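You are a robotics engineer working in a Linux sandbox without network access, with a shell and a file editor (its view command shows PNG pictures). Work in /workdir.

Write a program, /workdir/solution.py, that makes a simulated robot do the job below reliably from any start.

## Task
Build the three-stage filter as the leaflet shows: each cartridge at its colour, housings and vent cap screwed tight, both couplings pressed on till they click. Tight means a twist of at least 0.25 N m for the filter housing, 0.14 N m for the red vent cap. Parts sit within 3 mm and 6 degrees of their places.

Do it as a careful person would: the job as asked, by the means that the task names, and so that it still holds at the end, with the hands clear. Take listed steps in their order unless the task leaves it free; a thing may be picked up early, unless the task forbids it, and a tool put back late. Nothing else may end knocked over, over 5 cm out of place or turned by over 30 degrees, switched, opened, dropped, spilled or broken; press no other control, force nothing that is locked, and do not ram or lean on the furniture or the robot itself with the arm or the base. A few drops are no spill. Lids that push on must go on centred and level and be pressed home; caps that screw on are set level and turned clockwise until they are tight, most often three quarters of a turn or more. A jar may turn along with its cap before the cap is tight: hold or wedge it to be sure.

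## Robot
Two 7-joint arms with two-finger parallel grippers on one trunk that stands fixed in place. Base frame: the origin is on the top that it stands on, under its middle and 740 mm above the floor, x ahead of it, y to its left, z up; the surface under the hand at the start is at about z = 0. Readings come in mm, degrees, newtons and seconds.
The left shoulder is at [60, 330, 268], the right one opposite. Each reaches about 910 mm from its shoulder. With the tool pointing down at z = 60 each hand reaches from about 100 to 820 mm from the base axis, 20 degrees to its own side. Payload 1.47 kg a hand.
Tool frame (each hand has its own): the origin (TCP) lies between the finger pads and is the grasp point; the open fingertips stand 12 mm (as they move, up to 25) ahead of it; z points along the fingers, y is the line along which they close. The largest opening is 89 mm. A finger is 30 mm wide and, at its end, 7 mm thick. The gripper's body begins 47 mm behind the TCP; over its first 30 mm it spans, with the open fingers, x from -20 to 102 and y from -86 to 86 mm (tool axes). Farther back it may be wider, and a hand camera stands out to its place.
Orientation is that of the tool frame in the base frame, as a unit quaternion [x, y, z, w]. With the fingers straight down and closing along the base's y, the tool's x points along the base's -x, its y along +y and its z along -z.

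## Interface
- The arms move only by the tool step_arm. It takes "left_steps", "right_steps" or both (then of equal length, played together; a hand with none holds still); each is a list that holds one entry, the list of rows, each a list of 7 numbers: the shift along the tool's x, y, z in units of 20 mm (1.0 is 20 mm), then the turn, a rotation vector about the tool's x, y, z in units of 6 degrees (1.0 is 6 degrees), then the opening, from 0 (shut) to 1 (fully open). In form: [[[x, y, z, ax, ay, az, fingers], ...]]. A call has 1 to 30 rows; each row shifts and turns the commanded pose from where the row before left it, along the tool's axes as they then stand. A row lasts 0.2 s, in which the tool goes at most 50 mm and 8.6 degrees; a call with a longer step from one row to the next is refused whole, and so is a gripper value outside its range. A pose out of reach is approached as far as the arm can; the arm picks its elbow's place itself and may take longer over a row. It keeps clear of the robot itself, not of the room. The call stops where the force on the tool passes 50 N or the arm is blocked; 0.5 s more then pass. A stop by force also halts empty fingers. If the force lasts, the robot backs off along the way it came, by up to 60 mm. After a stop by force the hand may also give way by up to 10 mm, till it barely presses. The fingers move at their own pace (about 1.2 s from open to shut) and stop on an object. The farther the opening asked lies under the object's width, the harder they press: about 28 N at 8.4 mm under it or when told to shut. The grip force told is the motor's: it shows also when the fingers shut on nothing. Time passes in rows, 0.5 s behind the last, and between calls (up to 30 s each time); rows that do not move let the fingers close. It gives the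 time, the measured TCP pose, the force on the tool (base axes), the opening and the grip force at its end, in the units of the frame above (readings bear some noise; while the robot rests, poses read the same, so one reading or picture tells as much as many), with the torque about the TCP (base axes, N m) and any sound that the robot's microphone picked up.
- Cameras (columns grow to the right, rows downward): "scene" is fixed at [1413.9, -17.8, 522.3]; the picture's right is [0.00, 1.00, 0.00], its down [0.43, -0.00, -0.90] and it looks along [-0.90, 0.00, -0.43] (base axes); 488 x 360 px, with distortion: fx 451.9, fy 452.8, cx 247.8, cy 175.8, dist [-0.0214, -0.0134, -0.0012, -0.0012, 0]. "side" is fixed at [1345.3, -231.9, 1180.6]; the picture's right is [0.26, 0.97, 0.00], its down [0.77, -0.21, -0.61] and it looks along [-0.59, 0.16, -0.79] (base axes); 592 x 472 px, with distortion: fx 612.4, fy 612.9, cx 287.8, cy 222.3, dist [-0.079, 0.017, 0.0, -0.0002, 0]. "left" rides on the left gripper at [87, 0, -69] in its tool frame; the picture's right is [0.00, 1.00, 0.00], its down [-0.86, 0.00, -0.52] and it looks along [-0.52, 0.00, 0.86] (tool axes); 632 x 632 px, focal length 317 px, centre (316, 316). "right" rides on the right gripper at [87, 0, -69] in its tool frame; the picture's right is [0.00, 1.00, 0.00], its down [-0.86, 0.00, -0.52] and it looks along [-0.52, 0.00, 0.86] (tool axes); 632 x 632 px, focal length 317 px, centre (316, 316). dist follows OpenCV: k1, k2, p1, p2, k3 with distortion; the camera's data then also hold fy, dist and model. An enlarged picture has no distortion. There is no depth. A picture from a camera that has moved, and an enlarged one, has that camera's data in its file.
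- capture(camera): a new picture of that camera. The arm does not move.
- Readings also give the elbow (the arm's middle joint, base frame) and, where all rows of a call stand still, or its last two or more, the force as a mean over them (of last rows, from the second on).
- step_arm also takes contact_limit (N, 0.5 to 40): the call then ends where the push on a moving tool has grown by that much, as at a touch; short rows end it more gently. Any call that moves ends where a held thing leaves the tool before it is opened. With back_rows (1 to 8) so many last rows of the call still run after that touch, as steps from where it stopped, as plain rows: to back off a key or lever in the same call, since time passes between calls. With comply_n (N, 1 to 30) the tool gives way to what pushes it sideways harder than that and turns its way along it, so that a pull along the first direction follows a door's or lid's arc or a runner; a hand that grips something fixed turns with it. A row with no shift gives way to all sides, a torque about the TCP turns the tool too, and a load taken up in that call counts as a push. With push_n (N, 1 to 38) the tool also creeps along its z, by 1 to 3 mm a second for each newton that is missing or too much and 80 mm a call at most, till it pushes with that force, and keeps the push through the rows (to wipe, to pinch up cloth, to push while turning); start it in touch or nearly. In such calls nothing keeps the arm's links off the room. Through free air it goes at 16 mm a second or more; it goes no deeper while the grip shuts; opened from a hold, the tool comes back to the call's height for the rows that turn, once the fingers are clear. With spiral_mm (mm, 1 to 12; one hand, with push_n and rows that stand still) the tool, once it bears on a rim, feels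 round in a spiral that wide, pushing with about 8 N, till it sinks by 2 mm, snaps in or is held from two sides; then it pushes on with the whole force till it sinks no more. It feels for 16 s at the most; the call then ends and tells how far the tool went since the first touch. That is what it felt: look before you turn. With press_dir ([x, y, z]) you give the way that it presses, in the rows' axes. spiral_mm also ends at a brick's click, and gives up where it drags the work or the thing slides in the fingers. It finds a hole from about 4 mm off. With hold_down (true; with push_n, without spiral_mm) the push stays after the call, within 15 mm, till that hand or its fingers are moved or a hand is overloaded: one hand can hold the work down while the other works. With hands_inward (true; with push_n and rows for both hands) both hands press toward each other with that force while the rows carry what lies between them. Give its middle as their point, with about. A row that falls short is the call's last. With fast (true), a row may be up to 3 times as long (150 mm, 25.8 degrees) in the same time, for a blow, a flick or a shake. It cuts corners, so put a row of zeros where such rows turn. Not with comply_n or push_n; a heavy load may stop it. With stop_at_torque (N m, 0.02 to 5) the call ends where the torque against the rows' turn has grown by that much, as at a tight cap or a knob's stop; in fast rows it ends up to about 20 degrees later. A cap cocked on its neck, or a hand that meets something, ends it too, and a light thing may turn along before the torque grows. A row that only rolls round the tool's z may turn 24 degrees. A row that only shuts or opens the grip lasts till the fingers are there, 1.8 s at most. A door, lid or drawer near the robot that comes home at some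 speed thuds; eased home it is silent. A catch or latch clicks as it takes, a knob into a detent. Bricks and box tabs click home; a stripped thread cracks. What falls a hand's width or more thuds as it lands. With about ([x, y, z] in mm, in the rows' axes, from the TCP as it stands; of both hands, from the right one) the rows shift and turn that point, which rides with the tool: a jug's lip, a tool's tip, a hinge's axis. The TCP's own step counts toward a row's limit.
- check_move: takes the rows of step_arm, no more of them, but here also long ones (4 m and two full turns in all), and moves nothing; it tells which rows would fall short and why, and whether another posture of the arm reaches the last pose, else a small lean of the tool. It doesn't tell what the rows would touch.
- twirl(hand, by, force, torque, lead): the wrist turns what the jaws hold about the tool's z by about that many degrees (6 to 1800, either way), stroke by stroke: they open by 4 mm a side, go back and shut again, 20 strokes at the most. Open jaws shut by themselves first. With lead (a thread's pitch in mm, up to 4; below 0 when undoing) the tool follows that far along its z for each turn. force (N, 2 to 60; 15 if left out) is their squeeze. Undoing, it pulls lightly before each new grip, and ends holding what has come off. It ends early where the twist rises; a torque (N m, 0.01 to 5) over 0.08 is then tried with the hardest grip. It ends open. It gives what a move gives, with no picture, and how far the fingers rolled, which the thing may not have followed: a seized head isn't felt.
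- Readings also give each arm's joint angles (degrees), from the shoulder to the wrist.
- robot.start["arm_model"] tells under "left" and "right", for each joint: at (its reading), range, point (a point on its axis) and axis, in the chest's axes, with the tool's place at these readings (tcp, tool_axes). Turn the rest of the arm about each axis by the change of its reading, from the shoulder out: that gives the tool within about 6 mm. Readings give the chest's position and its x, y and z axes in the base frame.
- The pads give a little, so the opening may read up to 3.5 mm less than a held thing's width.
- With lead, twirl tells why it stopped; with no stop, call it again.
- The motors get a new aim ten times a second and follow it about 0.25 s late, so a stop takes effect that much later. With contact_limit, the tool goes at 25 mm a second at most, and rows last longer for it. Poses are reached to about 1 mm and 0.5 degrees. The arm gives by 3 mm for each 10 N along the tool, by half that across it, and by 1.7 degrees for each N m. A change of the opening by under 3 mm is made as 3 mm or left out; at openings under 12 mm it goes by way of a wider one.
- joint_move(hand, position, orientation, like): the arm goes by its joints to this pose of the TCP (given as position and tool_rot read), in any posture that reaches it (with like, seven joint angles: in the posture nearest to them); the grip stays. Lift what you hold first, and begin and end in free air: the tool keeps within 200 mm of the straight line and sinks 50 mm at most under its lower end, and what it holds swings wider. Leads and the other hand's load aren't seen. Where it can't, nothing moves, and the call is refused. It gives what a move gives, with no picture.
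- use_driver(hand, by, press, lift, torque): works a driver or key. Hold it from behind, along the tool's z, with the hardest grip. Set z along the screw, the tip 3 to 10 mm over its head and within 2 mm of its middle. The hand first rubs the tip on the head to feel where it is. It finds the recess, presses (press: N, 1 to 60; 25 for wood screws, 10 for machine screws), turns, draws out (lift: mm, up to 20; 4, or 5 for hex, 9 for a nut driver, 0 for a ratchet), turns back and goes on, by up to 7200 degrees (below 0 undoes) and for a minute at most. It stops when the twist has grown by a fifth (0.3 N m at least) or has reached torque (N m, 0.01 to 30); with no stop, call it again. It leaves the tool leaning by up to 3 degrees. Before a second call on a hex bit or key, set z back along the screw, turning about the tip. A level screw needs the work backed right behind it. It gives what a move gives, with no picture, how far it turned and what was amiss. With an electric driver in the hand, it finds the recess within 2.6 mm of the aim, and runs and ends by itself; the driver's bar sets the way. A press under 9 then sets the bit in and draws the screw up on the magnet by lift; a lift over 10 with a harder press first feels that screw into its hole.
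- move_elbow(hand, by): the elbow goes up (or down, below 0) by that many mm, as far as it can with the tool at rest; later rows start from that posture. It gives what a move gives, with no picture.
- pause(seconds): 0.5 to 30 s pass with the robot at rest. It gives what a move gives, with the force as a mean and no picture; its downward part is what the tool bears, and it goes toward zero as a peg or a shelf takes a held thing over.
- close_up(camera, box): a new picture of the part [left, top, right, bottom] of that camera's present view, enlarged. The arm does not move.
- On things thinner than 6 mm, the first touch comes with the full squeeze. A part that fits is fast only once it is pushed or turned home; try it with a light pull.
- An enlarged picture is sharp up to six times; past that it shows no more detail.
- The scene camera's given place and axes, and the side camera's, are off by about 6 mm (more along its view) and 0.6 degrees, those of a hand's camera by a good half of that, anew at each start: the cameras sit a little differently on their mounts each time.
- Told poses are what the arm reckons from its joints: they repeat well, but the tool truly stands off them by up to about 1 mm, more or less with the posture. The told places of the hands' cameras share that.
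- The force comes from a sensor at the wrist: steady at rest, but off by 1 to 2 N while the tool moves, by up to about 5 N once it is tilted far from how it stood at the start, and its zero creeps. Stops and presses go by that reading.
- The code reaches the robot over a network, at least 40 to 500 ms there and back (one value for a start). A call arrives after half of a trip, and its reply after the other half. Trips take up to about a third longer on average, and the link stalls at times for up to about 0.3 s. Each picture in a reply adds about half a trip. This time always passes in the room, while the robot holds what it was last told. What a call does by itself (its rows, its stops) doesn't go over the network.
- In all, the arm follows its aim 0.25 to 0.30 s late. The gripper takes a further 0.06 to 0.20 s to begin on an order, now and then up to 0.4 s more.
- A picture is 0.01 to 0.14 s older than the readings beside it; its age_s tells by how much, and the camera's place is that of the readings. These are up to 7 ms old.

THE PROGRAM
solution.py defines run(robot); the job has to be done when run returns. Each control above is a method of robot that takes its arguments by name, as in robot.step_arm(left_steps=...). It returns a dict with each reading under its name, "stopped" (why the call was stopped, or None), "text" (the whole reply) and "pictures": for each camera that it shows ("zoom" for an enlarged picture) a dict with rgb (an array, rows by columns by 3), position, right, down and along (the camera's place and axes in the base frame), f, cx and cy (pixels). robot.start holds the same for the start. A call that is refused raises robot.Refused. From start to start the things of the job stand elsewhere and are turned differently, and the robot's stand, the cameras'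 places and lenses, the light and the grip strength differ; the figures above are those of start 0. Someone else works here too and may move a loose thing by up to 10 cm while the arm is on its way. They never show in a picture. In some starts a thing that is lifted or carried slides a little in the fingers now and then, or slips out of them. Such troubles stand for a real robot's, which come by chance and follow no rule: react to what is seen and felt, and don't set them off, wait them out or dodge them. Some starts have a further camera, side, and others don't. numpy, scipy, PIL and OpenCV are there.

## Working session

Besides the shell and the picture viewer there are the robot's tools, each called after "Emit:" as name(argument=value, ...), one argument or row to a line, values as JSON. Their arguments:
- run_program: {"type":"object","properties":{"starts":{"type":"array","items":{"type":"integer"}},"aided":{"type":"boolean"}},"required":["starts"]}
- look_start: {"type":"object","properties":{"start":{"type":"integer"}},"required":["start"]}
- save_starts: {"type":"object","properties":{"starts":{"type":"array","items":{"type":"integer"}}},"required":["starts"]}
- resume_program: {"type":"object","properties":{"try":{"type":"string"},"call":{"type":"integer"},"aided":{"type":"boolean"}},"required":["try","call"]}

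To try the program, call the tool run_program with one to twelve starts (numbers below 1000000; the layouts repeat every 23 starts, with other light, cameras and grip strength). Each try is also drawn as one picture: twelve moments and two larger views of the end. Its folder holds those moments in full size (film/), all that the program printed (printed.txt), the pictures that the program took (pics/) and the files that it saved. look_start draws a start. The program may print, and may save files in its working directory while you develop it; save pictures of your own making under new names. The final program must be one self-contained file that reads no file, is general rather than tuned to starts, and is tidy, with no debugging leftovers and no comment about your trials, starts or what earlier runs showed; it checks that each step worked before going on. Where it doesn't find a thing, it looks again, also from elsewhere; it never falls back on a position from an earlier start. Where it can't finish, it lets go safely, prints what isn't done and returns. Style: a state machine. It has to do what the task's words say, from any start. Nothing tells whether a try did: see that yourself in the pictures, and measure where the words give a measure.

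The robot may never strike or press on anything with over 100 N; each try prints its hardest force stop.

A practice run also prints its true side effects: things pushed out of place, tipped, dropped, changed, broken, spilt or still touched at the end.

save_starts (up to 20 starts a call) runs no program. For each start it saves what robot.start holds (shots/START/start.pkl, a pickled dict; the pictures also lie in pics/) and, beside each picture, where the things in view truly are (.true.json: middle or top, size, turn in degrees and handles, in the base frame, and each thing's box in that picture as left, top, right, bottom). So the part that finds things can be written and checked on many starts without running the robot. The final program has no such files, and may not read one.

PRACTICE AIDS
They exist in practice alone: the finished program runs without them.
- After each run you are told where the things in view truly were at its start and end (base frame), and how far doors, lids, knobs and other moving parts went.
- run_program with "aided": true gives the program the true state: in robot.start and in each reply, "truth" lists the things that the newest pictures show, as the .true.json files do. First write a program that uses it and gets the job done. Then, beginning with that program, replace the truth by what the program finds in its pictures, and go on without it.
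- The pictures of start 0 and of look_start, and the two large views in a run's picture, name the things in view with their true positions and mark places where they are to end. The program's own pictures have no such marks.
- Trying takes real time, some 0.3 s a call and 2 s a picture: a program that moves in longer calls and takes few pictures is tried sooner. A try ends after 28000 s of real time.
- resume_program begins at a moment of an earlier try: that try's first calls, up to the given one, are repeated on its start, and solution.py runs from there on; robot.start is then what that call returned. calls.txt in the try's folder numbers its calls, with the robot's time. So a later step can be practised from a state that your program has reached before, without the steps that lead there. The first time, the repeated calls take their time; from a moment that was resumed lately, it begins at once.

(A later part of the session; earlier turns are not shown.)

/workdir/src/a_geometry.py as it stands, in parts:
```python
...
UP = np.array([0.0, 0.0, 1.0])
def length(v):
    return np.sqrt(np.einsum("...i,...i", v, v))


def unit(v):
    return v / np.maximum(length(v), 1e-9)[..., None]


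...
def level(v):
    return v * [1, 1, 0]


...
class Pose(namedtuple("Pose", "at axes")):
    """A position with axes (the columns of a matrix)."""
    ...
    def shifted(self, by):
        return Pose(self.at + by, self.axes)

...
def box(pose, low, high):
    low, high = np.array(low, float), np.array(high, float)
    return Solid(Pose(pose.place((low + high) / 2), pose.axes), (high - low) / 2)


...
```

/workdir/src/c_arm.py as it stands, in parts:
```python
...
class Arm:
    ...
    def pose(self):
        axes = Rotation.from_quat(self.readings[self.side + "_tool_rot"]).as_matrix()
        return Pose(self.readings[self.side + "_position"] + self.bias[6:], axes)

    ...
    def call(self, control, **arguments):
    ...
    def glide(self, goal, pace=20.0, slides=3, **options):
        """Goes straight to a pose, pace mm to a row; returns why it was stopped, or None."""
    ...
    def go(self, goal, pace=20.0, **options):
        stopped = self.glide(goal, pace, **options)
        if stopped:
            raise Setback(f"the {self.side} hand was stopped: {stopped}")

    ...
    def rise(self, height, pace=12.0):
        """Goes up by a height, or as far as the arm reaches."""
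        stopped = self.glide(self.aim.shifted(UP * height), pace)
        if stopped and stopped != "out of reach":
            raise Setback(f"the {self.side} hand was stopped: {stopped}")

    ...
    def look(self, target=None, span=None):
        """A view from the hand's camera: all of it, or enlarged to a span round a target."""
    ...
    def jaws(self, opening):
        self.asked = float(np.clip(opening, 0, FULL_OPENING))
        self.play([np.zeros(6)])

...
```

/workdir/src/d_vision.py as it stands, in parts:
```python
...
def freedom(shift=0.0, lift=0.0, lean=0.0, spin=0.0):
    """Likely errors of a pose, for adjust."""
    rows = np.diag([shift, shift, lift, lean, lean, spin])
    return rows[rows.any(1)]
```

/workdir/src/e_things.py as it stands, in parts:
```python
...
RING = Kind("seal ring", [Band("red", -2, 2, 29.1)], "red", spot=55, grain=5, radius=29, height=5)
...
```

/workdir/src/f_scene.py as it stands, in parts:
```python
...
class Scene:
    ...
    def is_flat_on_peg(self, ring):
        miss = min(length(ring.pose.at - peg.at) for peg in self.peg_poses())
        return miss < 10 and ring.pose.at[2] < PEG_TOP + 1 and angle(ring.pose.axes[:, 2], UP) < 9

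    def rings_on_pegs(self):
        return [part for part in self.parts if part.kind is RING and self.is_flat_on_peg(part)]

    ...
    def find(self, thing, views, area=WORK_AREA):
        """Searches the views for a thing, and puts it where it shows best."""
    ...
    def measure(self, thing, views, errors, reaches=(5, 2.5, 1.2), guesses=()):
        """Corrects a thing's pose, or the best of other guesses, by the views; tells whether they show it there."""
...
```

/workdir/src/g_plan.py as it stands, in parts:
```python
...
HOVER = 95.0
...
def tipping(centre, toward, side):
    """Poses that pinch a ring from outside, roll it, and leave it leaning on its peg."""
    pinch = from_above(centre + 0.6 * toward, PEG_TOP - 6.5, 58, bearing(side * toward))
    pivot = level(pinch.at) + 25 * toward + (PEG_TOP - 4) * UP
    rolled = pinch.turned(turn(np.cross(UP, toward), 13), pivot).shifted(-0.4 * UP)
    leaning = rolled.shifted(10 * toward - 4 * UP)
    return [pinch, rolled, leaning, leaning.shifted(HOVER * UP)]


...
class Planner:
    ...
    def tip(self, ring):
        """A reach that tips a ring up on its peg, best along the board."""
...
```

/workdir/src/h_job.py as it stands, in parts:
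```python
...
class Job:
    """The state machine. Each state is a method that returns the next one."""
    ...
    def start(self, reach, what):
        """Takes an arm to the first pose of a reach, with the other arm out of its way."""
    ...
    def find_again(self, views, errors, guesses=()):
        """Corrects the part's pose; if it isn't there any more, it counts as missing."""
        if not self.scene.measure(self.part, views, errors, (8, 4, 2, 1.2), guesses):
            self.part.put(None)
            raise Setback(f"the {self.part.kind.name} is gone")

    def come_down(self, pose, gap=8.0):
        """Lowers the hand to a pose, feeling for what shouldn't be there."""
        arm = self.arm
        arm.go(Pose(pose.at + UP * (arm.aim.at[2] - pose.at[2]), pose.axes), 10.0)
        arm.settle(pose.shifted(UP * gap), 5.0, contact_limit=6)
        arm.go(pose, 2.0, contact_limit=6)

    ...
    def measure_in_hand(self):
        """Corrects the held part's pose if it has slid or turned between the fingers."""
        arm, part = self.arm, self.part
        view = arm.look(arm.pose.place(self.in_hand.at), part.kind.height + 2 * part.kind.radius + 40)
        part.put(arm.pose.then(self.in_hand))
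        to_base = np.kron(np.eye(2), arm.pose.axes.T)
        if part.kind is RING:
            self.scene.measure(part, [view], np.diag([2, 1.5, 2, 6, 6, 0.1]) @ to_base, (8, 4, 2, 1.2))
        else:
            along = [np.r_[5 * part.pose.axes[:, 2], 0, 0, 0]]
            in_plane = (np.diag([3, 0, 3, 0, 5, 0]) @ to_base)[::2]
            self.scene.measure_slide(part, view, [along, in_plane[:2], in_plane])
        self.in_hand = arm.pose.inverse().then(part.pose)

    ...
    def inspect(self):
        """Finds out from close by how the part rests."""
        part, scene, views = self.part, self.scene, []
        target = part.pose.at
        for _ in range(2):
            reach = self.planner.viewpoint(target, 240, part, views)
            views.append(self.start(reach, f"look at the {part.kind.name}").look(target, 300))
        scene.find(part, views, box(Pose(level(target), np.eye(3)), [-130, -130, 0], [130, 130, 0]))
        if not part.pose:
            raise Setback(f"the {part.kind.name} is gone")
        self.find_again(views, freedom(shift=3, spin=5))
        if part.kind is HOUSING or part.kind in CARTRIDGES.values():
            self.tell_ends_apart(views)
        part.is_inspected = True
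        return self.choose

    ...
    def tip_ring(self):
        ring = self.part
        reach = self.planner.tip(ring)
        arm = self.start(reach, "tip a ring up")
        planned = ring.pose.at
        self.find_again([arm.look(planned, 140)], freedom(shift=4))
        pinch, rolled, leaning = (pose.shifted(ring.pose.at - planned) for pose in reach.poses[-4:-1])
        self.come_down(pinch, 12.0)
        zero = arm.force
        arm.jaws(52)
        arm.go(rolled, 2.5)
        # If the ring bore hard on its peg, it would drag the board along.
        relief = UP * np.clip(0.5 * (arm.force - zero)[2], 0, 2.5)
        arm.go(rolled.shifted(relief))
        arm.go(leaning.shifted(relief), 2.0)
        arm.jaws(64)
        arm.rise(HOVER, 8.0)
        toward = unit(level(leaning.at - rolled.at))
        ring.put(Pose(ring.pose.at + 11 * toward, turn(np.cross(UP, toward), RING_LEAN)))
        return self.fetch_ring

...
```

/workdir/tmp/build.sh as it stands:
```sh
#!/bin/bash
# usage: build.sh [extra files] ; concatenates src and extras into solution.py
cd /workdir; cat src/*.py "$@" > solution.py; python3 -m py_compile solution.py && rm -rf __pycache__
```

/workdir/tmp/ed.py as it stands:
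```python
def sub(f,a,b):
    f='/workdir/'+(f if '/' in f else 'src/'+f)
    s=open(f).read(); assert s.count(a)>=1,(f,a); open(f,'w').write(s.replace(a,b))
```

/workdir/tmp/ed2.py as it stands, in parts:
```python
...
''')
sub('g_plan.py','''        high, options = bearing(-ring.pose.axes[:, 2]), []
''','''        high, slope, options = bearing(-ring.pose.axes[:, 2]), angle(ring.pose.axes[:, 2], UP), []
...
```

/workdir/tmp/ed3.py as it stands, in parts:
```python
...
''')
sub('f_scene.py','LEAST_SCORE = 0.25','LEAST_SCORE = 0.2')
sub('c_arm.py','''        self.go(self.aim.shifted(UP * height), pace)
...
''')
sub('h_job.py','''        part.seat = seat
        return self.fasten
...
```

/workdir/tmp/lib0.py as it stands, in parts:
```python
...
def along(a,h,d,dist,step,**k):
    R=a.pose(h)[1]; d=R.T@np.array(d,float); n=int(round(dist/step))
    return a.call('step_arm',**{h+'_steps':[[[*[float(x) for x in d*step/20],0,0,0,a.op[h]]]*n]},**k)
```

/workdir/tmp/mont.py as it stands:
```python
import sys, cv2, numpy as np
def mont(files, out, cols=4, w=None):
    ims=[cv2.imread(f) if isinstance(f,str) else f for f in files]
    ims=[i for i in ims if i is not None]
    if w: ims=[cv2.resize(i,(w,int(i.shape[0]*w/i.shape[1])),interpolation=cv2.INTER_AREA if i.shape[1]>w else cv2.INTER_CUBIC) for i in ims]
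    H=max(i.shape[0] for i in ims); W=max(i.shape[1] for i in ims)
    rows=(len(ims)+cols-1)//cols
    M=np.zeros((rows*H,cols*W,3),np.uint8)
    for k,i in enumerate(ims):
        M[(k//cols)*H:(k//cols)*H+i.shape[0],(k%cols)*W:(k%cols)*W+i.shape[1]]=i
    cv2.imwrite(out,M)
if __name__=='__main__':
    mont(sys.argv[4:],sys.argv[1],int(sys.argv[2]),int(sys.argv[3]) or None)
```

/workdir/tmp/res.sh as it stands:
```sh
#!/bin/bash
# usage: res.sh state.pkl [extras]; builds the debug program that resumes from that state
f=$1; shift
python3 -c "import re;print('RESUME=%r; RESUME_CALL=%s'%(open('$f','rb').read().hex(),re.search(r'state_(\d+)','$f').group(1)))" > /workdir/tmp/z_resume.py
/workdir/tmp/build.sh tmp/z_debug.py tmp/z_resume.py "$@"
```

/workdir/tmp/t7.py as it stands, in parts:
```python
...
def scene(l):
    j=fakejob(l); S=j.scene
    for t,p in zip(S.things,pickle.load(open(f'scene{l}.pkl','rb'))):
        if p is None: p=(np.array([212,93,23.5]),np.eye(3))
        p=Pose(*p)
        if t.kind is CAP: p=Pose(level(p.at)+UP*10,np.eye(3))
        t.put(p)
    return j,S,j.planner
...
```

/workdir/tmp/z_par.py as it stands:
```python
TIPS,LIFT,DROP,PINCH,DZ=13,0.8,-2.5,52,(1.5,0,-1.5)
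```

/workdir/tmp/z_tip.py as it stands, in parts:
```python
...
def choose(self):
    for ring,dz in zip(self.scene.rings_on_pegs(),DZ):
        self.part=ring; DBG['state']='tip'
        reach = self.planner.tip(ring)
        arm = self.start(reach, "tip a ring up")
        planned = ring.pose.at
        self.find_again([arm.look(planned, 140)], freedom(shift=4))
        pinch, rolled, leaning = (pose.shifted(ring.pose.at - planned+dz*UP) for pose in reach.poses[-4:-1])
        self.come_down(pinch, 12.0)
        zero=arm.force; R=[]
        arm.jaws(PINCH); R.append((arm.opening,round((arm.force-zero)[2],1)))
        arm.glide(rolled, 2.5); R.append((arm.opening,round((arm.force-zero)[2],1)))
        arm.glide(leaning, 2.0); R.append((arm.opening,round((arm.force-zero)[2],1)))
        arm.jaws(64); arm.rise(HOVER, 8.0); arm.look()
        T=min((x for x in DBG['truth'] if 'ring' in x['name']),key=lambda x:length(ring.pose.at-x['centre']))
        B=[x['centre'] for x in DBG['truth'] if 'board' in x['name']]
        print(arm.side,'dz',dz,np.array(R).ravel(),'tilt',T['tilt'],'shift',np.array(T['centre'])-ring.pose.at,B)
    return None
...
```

Emit:
resume_program(
  try="070_start111",
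  call=124,
  aided=true,
)

```text
start 111: the program ran to its end; ended at 424 s after 56 calls; force stops 0; side effects: none; picture: runs/075_start111/film.png
truly, at the start (base frame, mm): red seal ring middle [245.0, -189.0, 21.0], turned -44.0 degrees; white sediment cartridge middle [106.0, 162.0, 42.0], turned 151.0 degrees; red seal ring middle [306.0, -248.0, 21.0], turned -44.0 degrees; black carbon cartridge middle [101.0, -187.0, 42.0], turned -87.0 degrees; red seal ring middle [368.0, -306.0, 21.0], turned -44.0 degrees; orange ceramic cartridge middle [141.0, -17.0, 42.0], turned 119.0 degrees; filter housing middle [672.0, -436.0, 29.0], turned 89.0 degrees; filter housing middle [550.0, -524.0, 29.0], turned -110.0 degrees; filter housing middle [406.0, -494.0, 29.0], turned -107.0 degrees; blue hose coupling middle [158.0, 104.0, 13.0], turned 102.0 degrees; green hose coupling middle [243.0, 56.0, 13.0], turned 143.0 degrees; red vent cap middle [359.0, -422.0, 10.0], turned 120.0 degrees; filter leaflet middle [565.0, 31.0, 133.0], turned -46.0 degrees; seal board middle [306.0, -248.0, 11.0], turned -44.0 degrees
truly, at the end (base frame, mm): red seal ring middle [237.0, -180.0, 19.0], turned -40.0 degrees; white sediment cartridge middle [106.0, 162.0, 42.0], turned 151.0 degrees; red seal ring middle [317.0, -246.0, 19.0], turned -44.0 degrees; black carbon cartridge middle [101.0, -187.0, 42.0], turned -87.0 degrees; red seal ring middle [364.0, -303.0, 20.0], turned -44.0 degrees; orange ceramic cartridge middle [141.0, -17.0, 42.0], turned 119.0 degrees; filter housing middle [672.0, -436.0, 29.0], turned 89.0 degrees; filter housing middle [550.0, -524.0, 29.0], turned -110.0 degrees; filter housing middle [406.0,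 -494.0, 29.0], turned -107.0 degrees; blue hose coupling middle [158.0, 104.0, 13.0], turned 102.0 degrees; green hose coupling middle [243.0, 56.0, 13.0], turned 143.0 degrees; red vent cap middle [472.0, -245.0, 56.0], turned 112.0 degrees; seal board middle [305.0, -247.0, 11.0], turned -44.0 degrees; filter leaflet middle [565.0, 31.0, 133.0], turned -46.0 degrees
right dz 1.5 [58.5  0.2 50.7  0.5 50.7  0.4] tilt 3 shift [-3.   3.8 -1.3] [[305.0, -246.0, 11.0]]
left dz 0 [58.5  0.3 58.5  0.  58.5 -0.1] tilt 17 shift [-7.6  7.1 -2.3] [[306.0, -247.0, 11.0]]
left dz -1.5 [58.5  0.2 56.1 -0.1 58.5  0.6] tilt 17 shift [11.1  0.5 -2.3] [[305.0, -247.0, 11.0]]
```

```bash
cd /workdir && cat > tmp/z_tip2.py <<'EOF'

def choose(self):
    for k,(ring,dz) in enumerate(zip(self.scene.rings_on_pegs(),DZ)):
        self.part=ring; DBG['state']='tip'
        reach = self.planner.tip(ring)
        arm = self.start(reach, "tip a ring up")
        planned = ring.pose.at
        self.find_again([arm.look(planned, 140)], freedom(shift=4))
        pinch, rolled, leaning = (pose.shifted(ring.pose.at - planned+dz*UP) for pose in reach.poses[-4:-1])
        toward=unit(level(leaning.at-rolled.at))
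        self.come_down(pinch, 12.0)
        zero=arm.force
        def see(n):
            v=arm.look(ring.pose.at,120); cv2.imwrite(f'e_{k}{n}.png',v.rgb[...,::-1])
            T=min((x for x in DBG['truth'] if 'ring' in x['name']),key=lambda x:length(ring.pose.at-x['centre'])); d=np.array(T['centre'])-ring.pose.at
            print(k,n,arm.opening,arm.readings[arm.side+'_gripper_force'],'Fz',round((arm.force-zero)[2],1),'tilt',T['tilt'],'along',round(d@toward,1),'z',T['centre'][2],T['foot_top_z'])
        arm.jaws(PINCH); see(0)
        for i in (1,2,3): arm.glide(pinch.toward(rolled,i/3), 2.5); see(i)
        arm.glide(leaning, 2.0); see(4)
        arm.jaws(64); arm.rise(HOVER, 8.0); see(5)
    return None
Job.choose=choose
EOF
echo "TIPS,LIFT,DROP,PINCH,DZ=13,0.8,-2.5,52,(1.5,3,-1.5)" > tmp/z_par.py; tmp/res.sh runs/070_start111/state_124.pkl tmp/z_tip.py tmp/z_tip2.py tmp/z_par.py
```

```text
(no output)
```

Emit:
resume_program(
  try="070_start111",
  call=124,
  aided=true,
)

```text
start 111: the program ran to its end; ended at 452 s after 89 calls; force stops 0; side effects: none; picture: runs/076_start111/film.png
truly, at the start (base frame, mm): red seal ring middle [245.0, -189.0, 21.0], turned -44.0 degrees; white sediment cartridge middle [106.0, 162.0, 42.0], turned 151.0 degrees; red seal ring middle [306.0, -248.0, 21.0], turned -44.0 degrees; black carbon cartridge middle [101.0, -187.0, 42.0], turned -87.0 degrees; red seal ring middle [368.0, -306.0, 21.0], turned -44.0 degrees; orange ceramic cartridge middle [141.0, -17.0, 42.0], turned 119.0 degrees; filter housing middle [672.0, -436.0, 29.0], turned 89.0 degrees; filter housing middle [550.0, -524.0, 29.0], turned -110.0 degrees; filter housing middle [406.0, -494.0, 29.0], turned -107.0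 degrees; blue hose coupling middle [158.0, 104.0, 13.0], turned 102.0 degrees; green hose coupling middle [243.0, 56.0, 13.0], turned 143.0 degrees; red vent cap middle [359.0, -422.0, 10.0], turned 120.0 degrees; filter leaflet middle [565.0, 31.0, 133.0], turned -46.0 degrees; seal board middle [306.0, -248.0, 11.0], turned -44.0 degrees
truly, at the end (base frame, mm): red seal ring middle [236.0, -180.0, 19.0], turned -41.0 degrees; white sediment cartridge middle [106.0, 162.0, 42.0], turned 151.0 degrees; red seal ring middle [317.0, -246.0, 19.0], turned -44.0 degrees; black carbon cartridge middle [101.0, -187.0, 42.0], turned -87.0 degrees; red seal ring middle [375.0, -311.0, 19.0], turned -44.0 degrees; orange ceramic cartridge middle [141.0, -17.0, 42.0], turned 119.0 degrees; filter housing middle [672.0, -436.0, 29.0], turned 89.0 degrees; filter housing middle [550.0, -524.0, 29.0], turned -110.0 degrees; filter housing middle [406.0, -494.0, 29.0], turned -107.0 degrees; blue hose coupling middle [158.0, 104.0, 13.0], turned 102.0 degrees; green hose coupling middle [243.0, 56.0, 13.0], turned 143.0 degrees; red vent cap middle [472.0, -245.0, 56.0], turned 112.0 degrees; seal board middle [305.0, -246.0, 11.0], turned -44.0 degrees; filter leaflet middle [565.0, 31.0, 133.0], turned -46.0 degrees
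0 0 58.5 21.7 Fz 0.1 tilt 0 along -0.3 z 21.0 [18.0, 23.0]
0 1 58.5 20.8 Fz -0.2 tilt 4 along -1.0 z 22.0 [18.0, 27.0]
0 2 58.5 21.3 Fz 0.0 tilt 9 along -0.3 z 25.0 [18.0, 32.0]
0 3 57.3 14.6 Fz -0.1 tilt 8 along -0.3 z 24.0 [18.0, 31.0]
0 4 58.5 18.3 Fz 0.0 tilt 8 along 9.6 z 22.0 [15.0, 29.0]
0 5 63.6 0.0 Fz -0.4 tilt 18 along 9.6 z 19.0 [7.0, 32.0]
1 0 58.5 21.6 Fz 0.4 tilt 1 along 0.4 z 21.0 [18.0, 24.0]
1 1 58.5 18.6 Fz -0.2 tilt 4 along 0.4 z 23.0 [18.0, 27.0]
1 2 58.5 19.4 Fz -0.2 tilt 8 along 0.4 z 24.0 [18.0, 31.0]
1 3 58.5 19.7 Fz -0.2 tilt 11 along -0.3 z 26.0 [18.0, 34.0]
1 4 58.5 19.4 Fz -0.3 tilt 10 along 9.6 z 22.0 [15.0, 30.0]
1 5 63.6 0.2 Fz -0.2 tilt 18 along 9.6 z 19.0 [7.0, 31.0]
2 0 58.5 21.4 Fz 0.3 tilt 0 along 1.9 z 21.0 [18.0, 23.0]
2 1 58.5 21.1 Fz -0.1 tilt 4 along 1.9 z 23.0 [17.0, 28.0]
2 2 57.6 15.9 Fz -0.2 tilt 8 along 2.9 z 24.0 [16.0, 33.0]
2 3 58.5 18.0 Fz -0.1 tilt 12 along 2.9 z 25.0 [14.0, 36.0]
2 4 58.5 17.7 Fz 0.1 tilt 12 along 12.9 z 23.0 [12.0, 33.0]
2 5 64.5 0.1 Fz -0.4 tilt 18 along 11.9 z 19.0 [4.0, 34.0]
```

```bash
cd /workdir/runs/076_start111 && python3 ../../tmp/mont.py ../../tmp/o.png 5 380 e_0[0-4].png e_1[0-4].png e_2[0-4].png
```

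```text
(no output)
```

View /workdir/tmp/o.png

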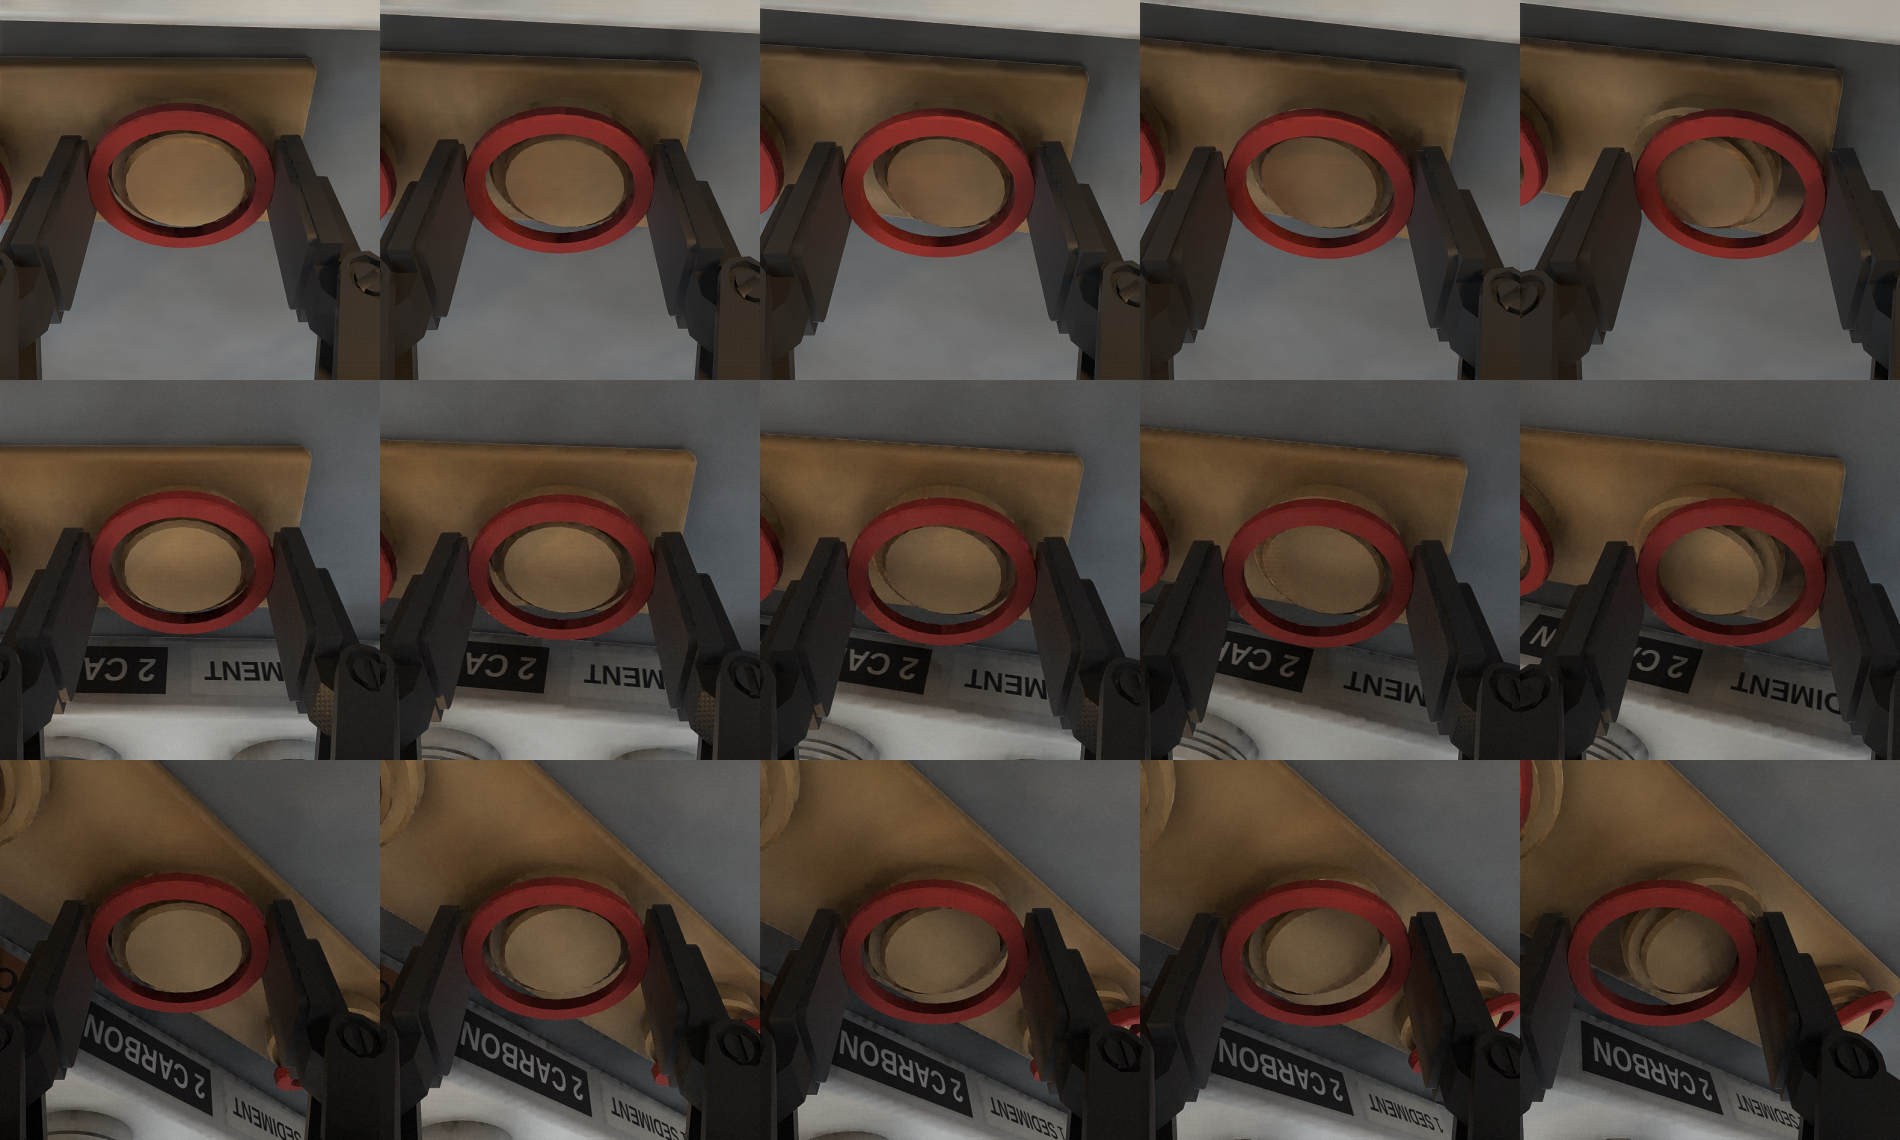

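```bash
cd /workdir && cat > tmp/z_tip3.py <<'EOF'

def choose(self):
    for k,ring in enumerate(self.scene.rings_on_pegs()[:2]):
        self.part=ring; DBG['state']='tip'
        reach = self.planner.tip(ring)
        arm = self.start(reach, "tip a ring up")
        planned = ring.pose.at
        self.find_again([arm.look(planned, 140)], freedom(shift=4))
        pinch, rolled, leaning = (pose.shifted(ring.pose.at - planned) for pose in reach.poses[-4:-1])
        self.come_down(pinch, 12.0)
        def see():
            arm.call('capture',camera=arm.side)
            T=min((x for x in DBG['truth'] if 'ring' in x['name']),key=lambda x:length(ring.pose.at-x['centre']))
            return f"({arm.opening} {arm.readings[arm.side+'_gripper_force']:.0f}N {T['tilt']}deg)"
        for pace,ask in VAR:
            out=[]
            for rep in range(3):
                arm.jaws(ask); arm.glide(rolled,pace); out.append(see()); arm.glide(pinch,2.5); arm.jaws(66)
            print(arm.side,pace,ask,*out)
        arm.rise(HOVER)
    return None
Job.choose=choose
EOF
echo "TIPS,LIFT,DROP,VAR=13,0.8,-2.5,[(2.5,52),(0.8,52),(6,52),(2.5,57),(2.5,0)]" > tmp/z_par.py; tmp/res.sh runs/070_start111/state_124.pkl tmp/z_tip.py tmp/z_tip3.py tmp/z_par.py
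```

```text
(no output)
```

Emit:
resume_program(
  try="070_start111",
  call=124,
  aided=true,
)

```text
start 111: the program ran to its end; ended at 639 s after 182 calls; force stops 0; side effects: none; picture: runs/077_start111/film.png
truly, at the start (base frame, mm): red seal ring middle [245.0, -189.0, 21.0], turned -44.0 degrees; white sediment cartridge middle [106.0, 162.0, 42.0], turned 151.0 degrees; red seal ring middle [306.0, -248.0, 21.0], turned -44.0 degrees; black carbon cartridge middle [101.0, -187.0, 42.0], turned -87.0 degrees; red seal ring middle [368.0, -306.0, 21.0], turned -44.0 degrees; orange ceramic cartridge middle [141.0, -17.0, 42.0], turned 119.0 degrees; filter housing middle [672.0, -436.0, 29.0], turned 89.0 degrees; filter housing middle [550.0, -524.0, 29.0], turned -110.0 degrees; filter housing middle [406.0, -494.0, 29.0], turned -107.0 degrees; blue hose coupling middle [158.0, 104.0, 13.0], turned 102.0 degrees; green hose coupling middle [243.0, 56.0, 13.0], turned 143.0 degrees; red vent cap middle [359.0, -422.0, 10.0], turned 120.0 degrees; filter leaflet middle [565.0, 31.0, 133.0], turned -46.0 degrees; seal board middle [306.0, -248.0, 11.0], turned -44.0 degrees
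truly, at the end (base frame, mm): red seal ring middle [223.0, -170.0, 15.0], turned -39.0 degrees; white sediment cartridge middle [106.0, 162.0, 42.0], turned 151.0 degrees; red seal ring middle [310.0, -250.0, 21.0], turned -41.0 degrees; black carbon cartridge middle [101.0, -187.0, 42.0], turned -87.0 degrees; red seal ring middle [372.0, -299.0, 19.0], turned -46.0 degrees; orange ceramic cartridge middle [141.0, -17.0, 42.0], turned 119.0 degrees; filter housing middle [672.0, -436.0, 29.0], turned 89.0 degrees; filter housing middle [550.0, -524.0, 29.0], turned -110.0 degrees; filter housing middle [406.0, -494.0, 29.0], turned -107.0 degrees; blue hose coupling middle [158.0, 104.0, 13.0], turned 102.0 degrees; green hose coupling middle [243.0, 56.0, 13.0], turned 143.0 degrees; red vent cap middle [472.0, -245.0, 56.0], turned 112.0 degrees; seal board middle [312.0, -252.0, 11.0], turned -41.0 degrees; filter leaflet middle [565.0, 31.0, 133.0], turned -46.0 degrees
right 2.5 52 (54.0 8N 9deg) (58.5 22N 13deg) (58.5 22N 13deg)
right 0.8 52 (58.5 22N 13deg) (58.5 22N 13deg) (58.5 21N 13deg)
right 6 52 (58.5 22N 13deg) (58.5 22N 13deg) (58.5 22N 15deg)
right 2.5 57 (58.5 4N 15deg) (58.5 3N 17deg) (56.4 0N 0deg)
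right 2.5 0 (50.1 27N 16deg) (12.0 28N 9deg) (11.7 28N 3deg)
left 2.5 52 (53.7 8N 10deg) (58.5 22N 13deg) (58.5 22N 13deg)
left 0.8 52 (58.5 21N 13deg) (58.5 22N 13deg) (58.5 21N 14deg)
left 6 52 (58.5 21N 13deg) (58.5 21N 13deg) (58.5 21N 13deg)
left 2.5 57 (58.5 4N 12deg) (58.5 4N 11deg) (58.5 4N 14deg)
left 2.5 0 (46.8 18N 13deg) (11.7 28N 23deg) (11.7 28N 26deg)
```

```bash
cd /workdir && sed -i "s/R.append((arm.opening,round((arm.force-zero)\[2\],1)))/R.append((arm.opening,arm.readings[arm.side+'_gripper_force'],round((arm.force-zero)[2],1)))/g" tmp/z_tip.py && echo "TIPS,LIFT,DROP,PINCH,DZ=13.5,0.8,-2.5,55.5,(1.5,0,-1.5)" > tmp/z_par.py; tmp/res.sh runs/070_start111/state_124.pkl tmp/z_tip.py tmp/z_par.py; for s in 070_start109 070_start130 066_start100; do grep -m1 "^tip_ring" runs/$s/log.txt; done
```

```text
tip_ring call 116 t=280 cpu=29 wall=245 seal ring
tip_ring call 131 t=330 cpu=30 wall=283 seal ring
tip_ring call 139 t=330 cpu=38 wall=335 seal ring
```

Emit:
resume_program(
  try="070_start111",
  call=124,
  aided=true,
)

```text
start 111: the program ran to its end; ended at 423 s after 55 calls; force stops 0; side effects: none; picture: runs/078_start111/film.png
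truly, at the start (base frame, mm): red seal ring middle [245.0, -189.0, 21.0], turned -44.0 degrees; white sediment cartridge middle [106.0, 162.0, 42.0], turned 151.0 degrees; red seal ring middle [306.0, -248.0, 21.0], turned -44.0 degrees; black carbon cartridge middle [101.0, -187.0, 42.0], turned -87.0 degrees; red seal ring middle [368.0, -306.0, 21.0], turned -44.0 degrees; orange ceramic cartridge middle [141.0, -17.0, 42.0], turned 119.0 degrees; filter housing middle [672.0, -436.0, 29.0], turned 89.0 degrees; filter housing middle [550.0, -524.0, 29.0], turned -110.0 degrees; filter housing middle [406.0, -494.0, 29.0], turned -107.0 degrees; blue hose coupling middle [158.0, 104.0, 13.0], turned 102.0 degrees; green hose coupling middle [243.0, 56.0, 13.0], turned 143.0 degrees; red vent cap middle [359.0, -422.0, 10.0], turned 120.0 degrees; filter leaflet middle [565.0, 31.0, 133.0], turned -46.0 degrees; seal board middle [306.0, -248.0, 11.0], turned -44.0 degrees
truly, at the end (base frame, mm): red seal ring middle [237.0, -182.0, 19.0], turned -51.0 degrees; white sediment cartridge middle [106.0, 162.0, 42.0], turned 151.0 degrees; red seal ring middle [317.0, -247.0, 19.0], turned -45.0 degrees; black carbon cartridge middle [101.0, -187.0, 42.0], turned -87.0 degrees; red seal ring middle [374.0, -313.0, 19.0], turned -52.0 degrees; orange ceramic cartridge middle [141.0, -17.0, 42.0], turned 119.0 degrees; filter housing middle [672.0, -436.0, 29.0], turned 89.0 degrees; filter housing middle [550.0, -524.0, 29.0], turned -110.0 degrees; filter housing middle [406.0, -494.0, 29.0], turned -107.0 degrees; blue hose coupling middle [158.0, 104.0, 13.0], turned 102.0 degrees; green hose coupling middle [243.0, 56.0, 13.0], turned 143.0 degrees;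 red vent cap middle [472.0, -245.0, 56.0], turned 112.0 degrees; seal board middle [305.0, -247.0, 11.0], turned -44.0 degrees; filter leaflet middle [565.0, 31.0, 133.0], turned -46.0 degrees
right dz 1.5 [58.5  7.6  2.5 58.5  7.8  0.6 58.5  7.6  0.1] tilt 18 shift [ 8.1 -7.1 -2.3] [[306.0, -247.0, 11.0]]
left dz 0 [58.5  7.4  0.2 56.4  3.6 -0.1 58.5  7.9 -0.2] tilt 18 shift [-7.4  6.1 -2.3] [[306.0, -247.0, 11.0]]
left dz -1.5 [58.5  8.2  0.1 57.3  4.8 -0.3 58.5  8.3 -0.5] tilt 17 shift [11.2 -0.2 -2.3] [[305.0, -247.0, 11.0]]
```

```bash
cd /workdir && python3 - <<'EOF'
import sys; sys.path.insert(0,'/workdir/tmp')
from ed import sub
sub('h_job.py','''        zero = arm.force
        arm.jaws(52)
        arm.go(rolled, 2.5)
        # If the ring bore hard on its peg, it would drag the board along.
        relief = UP * np.clip(0.5 * (arm.force - zero)[2], 0, 2.5)
        arm.go(rolled.shifted(relief))
        arm.go(leaning.shifted(relief), 2.0)
''','''        arm.jaws(2 * RING.radius - 2.7)
        arm.go(rolled, 2.0)
        arm.go(leaning, 2.0)
''')
sub('g_plan.py','PEG_TOP - 6.5, 58','PEG_TOP - 8.5, 58')
sub('g_plan.py','''pivot).shifted(-0.4 * UP)
    leaning = rolled.shifted(10 * toward - 4 * UP)''','''pivot).shifted(0.8 * UP)
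    leaning = rolled.shifted(10 * toward - 2.5 * UP)''')
sub('g_plan.py','"""Poses that pinch a ring from outside, roll it,','"""Poses that pinch a ring lightly from outside, roll it,')
sub('f_scene.py','return miss < 10 and ring.pose','return miss < 25 and ring.pose')
sub('h_job.py','''        scene.find(part, views, box(Pose(level(target)''','''        if part.kind is RING:
            scene.measure(scene.board, views, freedom(shift=6, spin=2), (12, 8, 4, 2))
        scene.find(part, views, box(Pose(level(target)''')
EOF
cat src/a_geometry.py | sed -n 1,40p; tmp/build.sh tmp/z_debug.py
```

```text
"""Builds the three-stage filter.

The program is a state machine (class Job, at the end). It rests on a model of the
table top that is found and kept up to date with the hand cameras, and on a planner
that chooses hand, grasp and path within that model. Units are mm, degrees and N.
"""
import itertools
from collections import namedtuple

import cv2
import numpy as np
from scipy.ndimage import gaussian_filter1d
from scipy.optimize import least_squares
from scipy.spatial.transform import Rotation


class Setback(Exception):
    """A step didn't work; the job looks again and repeats it."""


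class Refusal(Setback):
    """The robot wouldn't take a call, or a posture can't be got to; the job tries another."""


# ---------------------------------------------------------------- geometry

UP = np.array([0.0, 0.0, 1.0])


def length(v):
    return np.sqrt(np.einsum("...i,...i", v, v))


def unit(v):
    return v / np.maximum(length(v), 1e-9)[..., None]


def angle(a, b):
    return np.degrees(np.arccos(np.clip((unit(a) * unit(b)).sum(-1), -1, 1)))
```

Emit:
run_program(
  starts=[164,134,141,149,153,158],
  aided=true,
)

```text
start 164: the program ran to its end; ended at 1515 s after 696 calls; force stops 0; side effects: none; picture: runs/079_start164/film.png
truly, at the start (base frame, mm): red seal ring middle [455.0, -114.0, 21.0], turned -4.0 degrees; white sediment cartridge middle [213.0, -120.0, 42.0], turned 8.0 degrees; red seal ring middle [540.0, -119.0, 21.0], turned -4.0 degrees; black carbon cartridge middle [343.0, -222.0, 42.0], turned -57.0 degrees; red seal ring middle [624.0, -124.0, 21.0], turned -4.0 degrees; orange ceramic cartridge middle [179.0, -246.0, 42.0], turned -153.0 degrees; filter housing middle [888.0, 122.0, 29.0], turned 88.0 degrees; filter housing middle [855.0, -180.0, 29.0], turned 21.0 degrees; filter housing middle [813.0, -45.0, 29.0], turned -111.0 degrees; blue hose coupling middle [280.0, -83.0, 13.0], turned -75.0 degrees; green hose coupling middle [120.0, -59.0, 13.0], turned -12.0 degrees; red vent cap middle [700.0, -214.0, 10.0], turned -36.0 degrees; filter leaflet middle [539.0, 170.0, 133.0], turned 7.0 degrees; seal board middle [540.0, -119.0, 11.0], turned -4.0 degrees
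truly, at the end (base frame, mm): red seal ring middle [590.0, -9.0, 37.0], turned -51.0 degrees; white sediment cartridge middle [410.0, -10.0, 93.0], turned 6.0 degrees; red seal ring middle [499.0, -10.0, 37.0], turned -93.0 degrees; black carbon cartridge middle [500.0, -11.0, 93.0], turned -57.0 degrees; red seal ring middle [409.0, -10.0, 37.0], turned -53.0 degrees; orange ceramic cartridge middle [590.0, -11.0, 93.0], turned 134.0 degrees; filter housing middle [907.0, 118.0, 29.0], turned -11.0 degrees; filter housing middle [500.0, -10.0, 96.0], turned -82.0 degrees; filter housing middle [410.0, -10.0, 96.0], turned 118.0 degrees; blue hose coupling middle [280.0, -83.0, 13.0], turned -75.0 degrees; green hose coupling middle [120.0, -59.0, 13.0], turned -12.0 degrees; red vent cap middle [657.0, 10.0, 56.0], turned 61.0 degrees
roll_closer: no arm can reach the housing
roll_closer: no arm can reach the housing
roll_closer: no arm can reach the housing
roll_closer: no arm can reach the housing
roll_closer: no arm can reach the housing
roll_closer: no arm can reach the housing
roll_closer: no arm can reach the housing
roll_closer: no arm can reach the housing
not done: the housing at (90.0, 0.0) on the manifold
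not done: the blue coupling at (-200.0, -12.0) on the manifold
not done: the green coupling at (200.0, -12.0) on the manifold

start 134: the program ran to its end; ended at 1729 s after 806 calls; force stops 0; side effects: none; picture: runs/079_start134/film.png
truly, at the start (base frame, mm): red seal ring middle [245.0, -189.0, 21.0], turned -44.0 degrees; white sediment cartridge middle [106.0, 162.0, 42.0], turned 151.0 degrees; red seal ring middle [306.0, -248.0, 21.0], turned -44.0 degrees; black carbon cartridge middle [101.0, -187.0, 42.0], turned -87.0 degrees; red seal ring middle [368.0, -306.0, 21.0], turned -44.0 degrees; orange ceramic cartridge middle [141.0, -17.0, 42.0], turned 119.0 degrees; filter housing middle [672.0, -436.0, 29.0], turned 89.0 degrees; filter housing middle [550.0, -524.0, 29.0], turned -110.0 degrees; filter housing middle [406.0, -494.0, 29.0], turned -107.0 degrees; blue hose coupling middle [158.0, 104.0, 13.0], turned 102.0 degrees; green hose coupling middle [243.0, 56.0, 13.0], turned 143.0 degrees; red vent cap middle [359.0, -422.0, 10.0], turned 120.0 degrees; filter leaflet middle [565.0, 31.0, 133.0], turned -46.0 degrees; seal board middle [306.0, -248.0, 11.0], turned -44.0 degrees
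truly, at the end (base frame, mm): red seal ring middle [346.0, -148.0, 37.0], turned -134.0 degrees; white sediment cartridge middle [282.0, -84.0, 93.0], turned 47.0 degrees; red seal ring middle [283.0, -84.0, 37.0], turned -137.0 degrees; black carbon cartridge middle [346.0, -148.0, 93.0], turned -114.0 degrees; red seal ring middle [410.0, -212.0, 37.0], turned -136.0 degrees; orange ceramic cartridge middle [410.0, -212.0, 93.0], turned 14.0 degrees; filter housing middle [283.0, -85.0, 96.0], turned 17.0 degrees; filter housing middle [347.0, -148.0, 96.0], turned 45.0 degrees; filter housing middle [410.0, -212.0, 96.0], turned -88.0 degrees; blue hose coupling middle [196.0, -16.0, 63.0], turned 90.0 degrees; green hose coupling middle [480.0, -298.0, 63.0], turned -78.0 degrees; red vent cap middle [472.0, -245.0, 56.0], turned 152.0 degrees

start 141: the program ran to its end; ended at 2063 s after 960 calls; force stops 0; side effects: none; picture: runs/079_start141/film.png
truly, at the start (base frame, mm): red seal ring middle [455.0, -114.0, 21.0], turned -4.0 degrees; white sediment cartridge middle [213.0, -120.0, 42.0], turned 8.0 degrees; red seal ring middle [540.0, -119.0, 21.0], turned -4.0 degrees; black carbon cartridge middle [343.0, -222.0, 42.0], turned -57.0 degrees; red seal ring middle [624.0, -124.0, 21.0], turned -4.0 degrees; orange ceramic cartridge middle [179.0, -246.0, 42.0], turned -153.0 degrees; filter housing middle [888.0, 122.0, 29.0], turned 88.0 degrees; filter housing middle [855.0, -179.0, 29.0], turned 21.0 degrees; filter housing middle [813.0, -45.0, 29.0], turned -111.0 degrees; blue hose coupling middle [280.0, -83.0, 13.0], turned -75.0 degrees; green hose coupling middle [120.0, -59.0, 13.0], turned -12.0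 degrees; red vent cap middle [700.0, -214.0, 10.0], turned -36.0 degrees; filter leaflet middle [539.0, 170.0, 133.0], turned 7.0 degrees; seal board middle [540.0, -119.0, 11.0], turned -4.0 degrees
truly, at the end (base frame, mm): red seal ring middle [590.0, -10.0, 37.0], turned 138.0 degrees; white sediment cartridge middle [409.0, -10.0, 93.0], turned 5.0 degrees; red seal ring middle [499.0, -10.0, 37.0], turned -50.0 degrees; black carbon cartridge middle [500.0, -9.0, 93.0], turned -58.0 degrees; red seal ring middle [410.0, -10.0, 37.0], turned -53.0 degrees; orange ceramic cartridge middle [590.0, -10.0, 93.0], turned 133.0 degrees; filter housing middle [590.0, -10.0, 96.0], turned 111.0 degrees; filter housing middle [500.0, -10.0, 96.0], turned 171.0 degrees; filter housing middle [410.0, -10.0, 96.0], turned 55.0 degrees; blue hose coupling middle [300.0, -22.0, 63.0], turned -164.0 degrees; green hose coupling middle [700.0, -22.0, 63.0], turned -107.0 degrees; red vent cap middle [657.0, 10.0, 56.0], turned 31.0 degrees
fetch: what the right hand held has slipped out

start 149: the program ran to its end; ended at 1773 s after 822 calls; force stops 0; side effects: none; picture: runs/079_start149/film.png
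truly, at the start (base frame, mm): red seal ring middle [366.0, -100.0, 21.0], turned -15.0 degrees; white sediment cartridge middle [77.0, -168.0, 42.0], turned 14.0 degrees; red seal ring middle [448.0, -123.0, 21.0], turned -15.0 degrees; black carbon cartridge middle [226.0, -52.0, 42.0], turned 143.0 degrees; red seal ring middle [530.0, -146.0, 21.0], turned -15.0 degrees; orange ceramic cartridge middle [187.0, 126.0, 42.0], turned 125.0 degrees; filter housing middle [880.0, -25.0, 29.0], turned 114.0 degrees; filter housing middle [798.0, -168.0, 29.0], turned 122.0 degrees; filter housing middle [756.0, -29.0, 29.0], turned -16.0 degrees; blue hose coupling middle [180.0, 36.0, 13.0], turned -136.0 degrees; green hose coupling middle [148.0, -19.0, 24.0], turned 8.0 degrees; red vent cap middle [624.0, -145.0, 10.0], turned 34.0 degrees; filter leaflet middle [416.0, 319.0, 133.0], turned 5.0 degrees; seal board middle [448.0, -123.0, 11.0], turned -15.0 degrees
truly, at the end (base frame, mm): red seal ring middle [451.0, 40.0, 37.0], turned 29.0 degrees; white sediment cartridge middle [360.0, 41.0, 93.0], turned -16.0 degrees; red seal ring middle [539.0, 40.0, 37.0], turned -115.0 degrees; black carbon cartridge middle [449.0, 40.0, 93.0], turned 141.0 degrees; red seal ring middle [359.0, 40.0, 37.0], turned 21.0 degrees; orange ceramic cartridge middle [540.0, 40.0, 93.0], turned 124.0 degrees; filter housing middle [450.0, 40.0, 96.0], turned 96.0 degrees; filter housing middle [540.0, 40.0, 96.0], turned -81.0 degrees; filter housing middle [360.0, 40.0, 96.0], turned -161.0 degrees; blue hose coupling middle [250.0, 28.0, 63.0], turned -18.0 degrees; green hose coupling middle [650.0, 28.0, 63.0], turned -87.0 degrees; red vent cap middle [607.0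, 60.0, 56.0], turned -18.0 degrees
fetch_ring: the ring doesn't lean on its peg
fetch_ring: the ring doesn't lean on its peg

start 153: the program ran to its end; ended at 1840 s after 862 calls; force stops 0; side effects: none; picture: runs/079_start153/film.png
truly, at the start (base frame, mm): red seal ring middle [234.0, 364.0, 21.0], turned -129.0 degrees; white sediment cartridge middle [509.0, 470.0, 42.0], turned 140.0 degrees; red seal ring middle [180.0, 298.0, 21.0], turned -129.0 degrees; black carbon cartridge middle [318.0, 468.0, 42.0], turned -7.0 degrees; red seal ring middle [127.0, 232.0, 21.0], turned -129.0 degrees; orange ceramic cartridge middle [408.0, 376.0, 42.0], turned -155.0 degrees; filter housing middle [153.0, -94.0, 57.0], turned -132.0 degrees; filter housing middle [-92.0, 146.0, 29.0], turned -119.0 degrees; filter housing middle [65.0, 95.0, 29.0], turned -30.0 degrees; blue hose coupling middle [442.0, 433.0, 13.0], turned 55.0 degrees; green hose coupling middle [574.0, 433.0, 24.0], turned -101.0 degrees; red vent cap middle [130.0, 130.0, 10.0], turned -23.0 degrees; filter leaflet middle [430.0, 28.0, 133.0], turned -144.0 degrees; seal board middle [180.0, 298.0, 11.0], turned -129.0 degrees
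truly, at the end (base frame, mm): red seal ring middle [276.0, 148.0, 37.0], turned 18.0 degrees; white sediment cartridge middle [340.0, 212.0, 93.0], turned 142.0 degrees; red seal ring middle [340.0, 212.0, 37.0], turned -7.0 degrees; black carbon cartridge middle [275.0, 149.0, 93.0], turned -8.0 degrees; red seal ring middle [211.0, 85.0, 37.0], turned -29.0 degrees; orange ceramic cartridge middle [212.0, 85.0, 93.0], turned -157.0 degrees; filter housing middle [339.0, 212.0, 96.0], turned -156.0 degrees; filter housing middle [276.0, 148.0, 96.0], turned 173.0 degrees; filter housing middle [212.0, 85.0, 96.0], turned 166.0 degrees; blue hose coupling middle [409.0, 298.0, 63.0], turned -84.0 degrees; green hose coupling middle [126.0, 16.0, 63.0], turned 157.0 degrees; red vent cap middle [179.0, 23.0, 56.0], turned -112.0 degrees
fetch: the fingers didn't get the housing
set_on_seat: what the left hand held has slipped out

start 158: the program ran to its end; ended at 2066 s after 976 calls; force stops 0; side effects: none; picture: runs/079_start158/film.png
truly, at the start (base frame, mm): red seal ring middle [402.0, -127.0, 21.0], turned 8.0 degrees; white sediment cartridge middle [164.0, -179.0, 42.0], turned 116.0 degrees; red seal ring middle [486.0, -116.0, 21.0], turned 8.0 degrees; black carbon cartridge middle [404.0, -222.0, 42.0], turned 138.0 degrees; red seal ring middle [571.0, -104.0, 21.0], turned 8.0 degrees; orange ceramic cartridge middle [278.0, -19.0, 42.0], turned -20.0 degrees; filter housing middle [825.0, 5.0, 29.0], turned -2.0 degrees; filter housing middle [844.0, -114.0, 29.0], turned 56.0 degrees; filter housing middle [665.0, -45.0, 57.0], turned -6.0 degrees; blue hose coupling middle [256.0, 119.0, 13.0], turned -19.0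 degrees; green hose coupling middle [258.0, 232.0, 13.0], turned 8.0 degrees; red vent cap middle [637.0, -216.0, 10.0], turned -125.0 degrees; seal board middle [486.0, -116.0, 11.0], turned 8.0 degrees; filter leaflet middle [563.0, 256.0, 133.0], turned 1.0 degrees
truly, at the end (base frame, mm): red seal ring middle [540.0, 39.0, 37.0], turned 23.0 degrees; white sediment cartridge middle [360.0, 40.0, 93.0], turned 79.0 degrees; red seal ring middle [450.0, 40.0, 37.0], turned -54.0 degrees; black carbon cartridge middle [450.0, 39.0, 93.0], turned 137.0 degrees; red seal ring middle [361.0, 40.0, 37.0], turned -52.0 degrees; orange ceramic cartridge middle [540.0, 40.0, 93.0], turned -23.0 degrees; filter housing middle [540.0, 40.0, 96.0], turned 62.0 degrees; filter housing middle [360.0, 40.0, 96.0], turned -126.0 degrees; filter housing middle [450.0, 40.0, 96.0], turned 101.0 degrees; blue hose coupling middle [250.0, 28.0, 63.0], turned -104.0 degrees; green hose coupling middle [650.0, 28.0, 63.0], turned -134.0 degrees; red vent cap middle [607.0, 60.0, 56.0], turned -136.0 degrees
fetch: what the right hand held has slipped out
```

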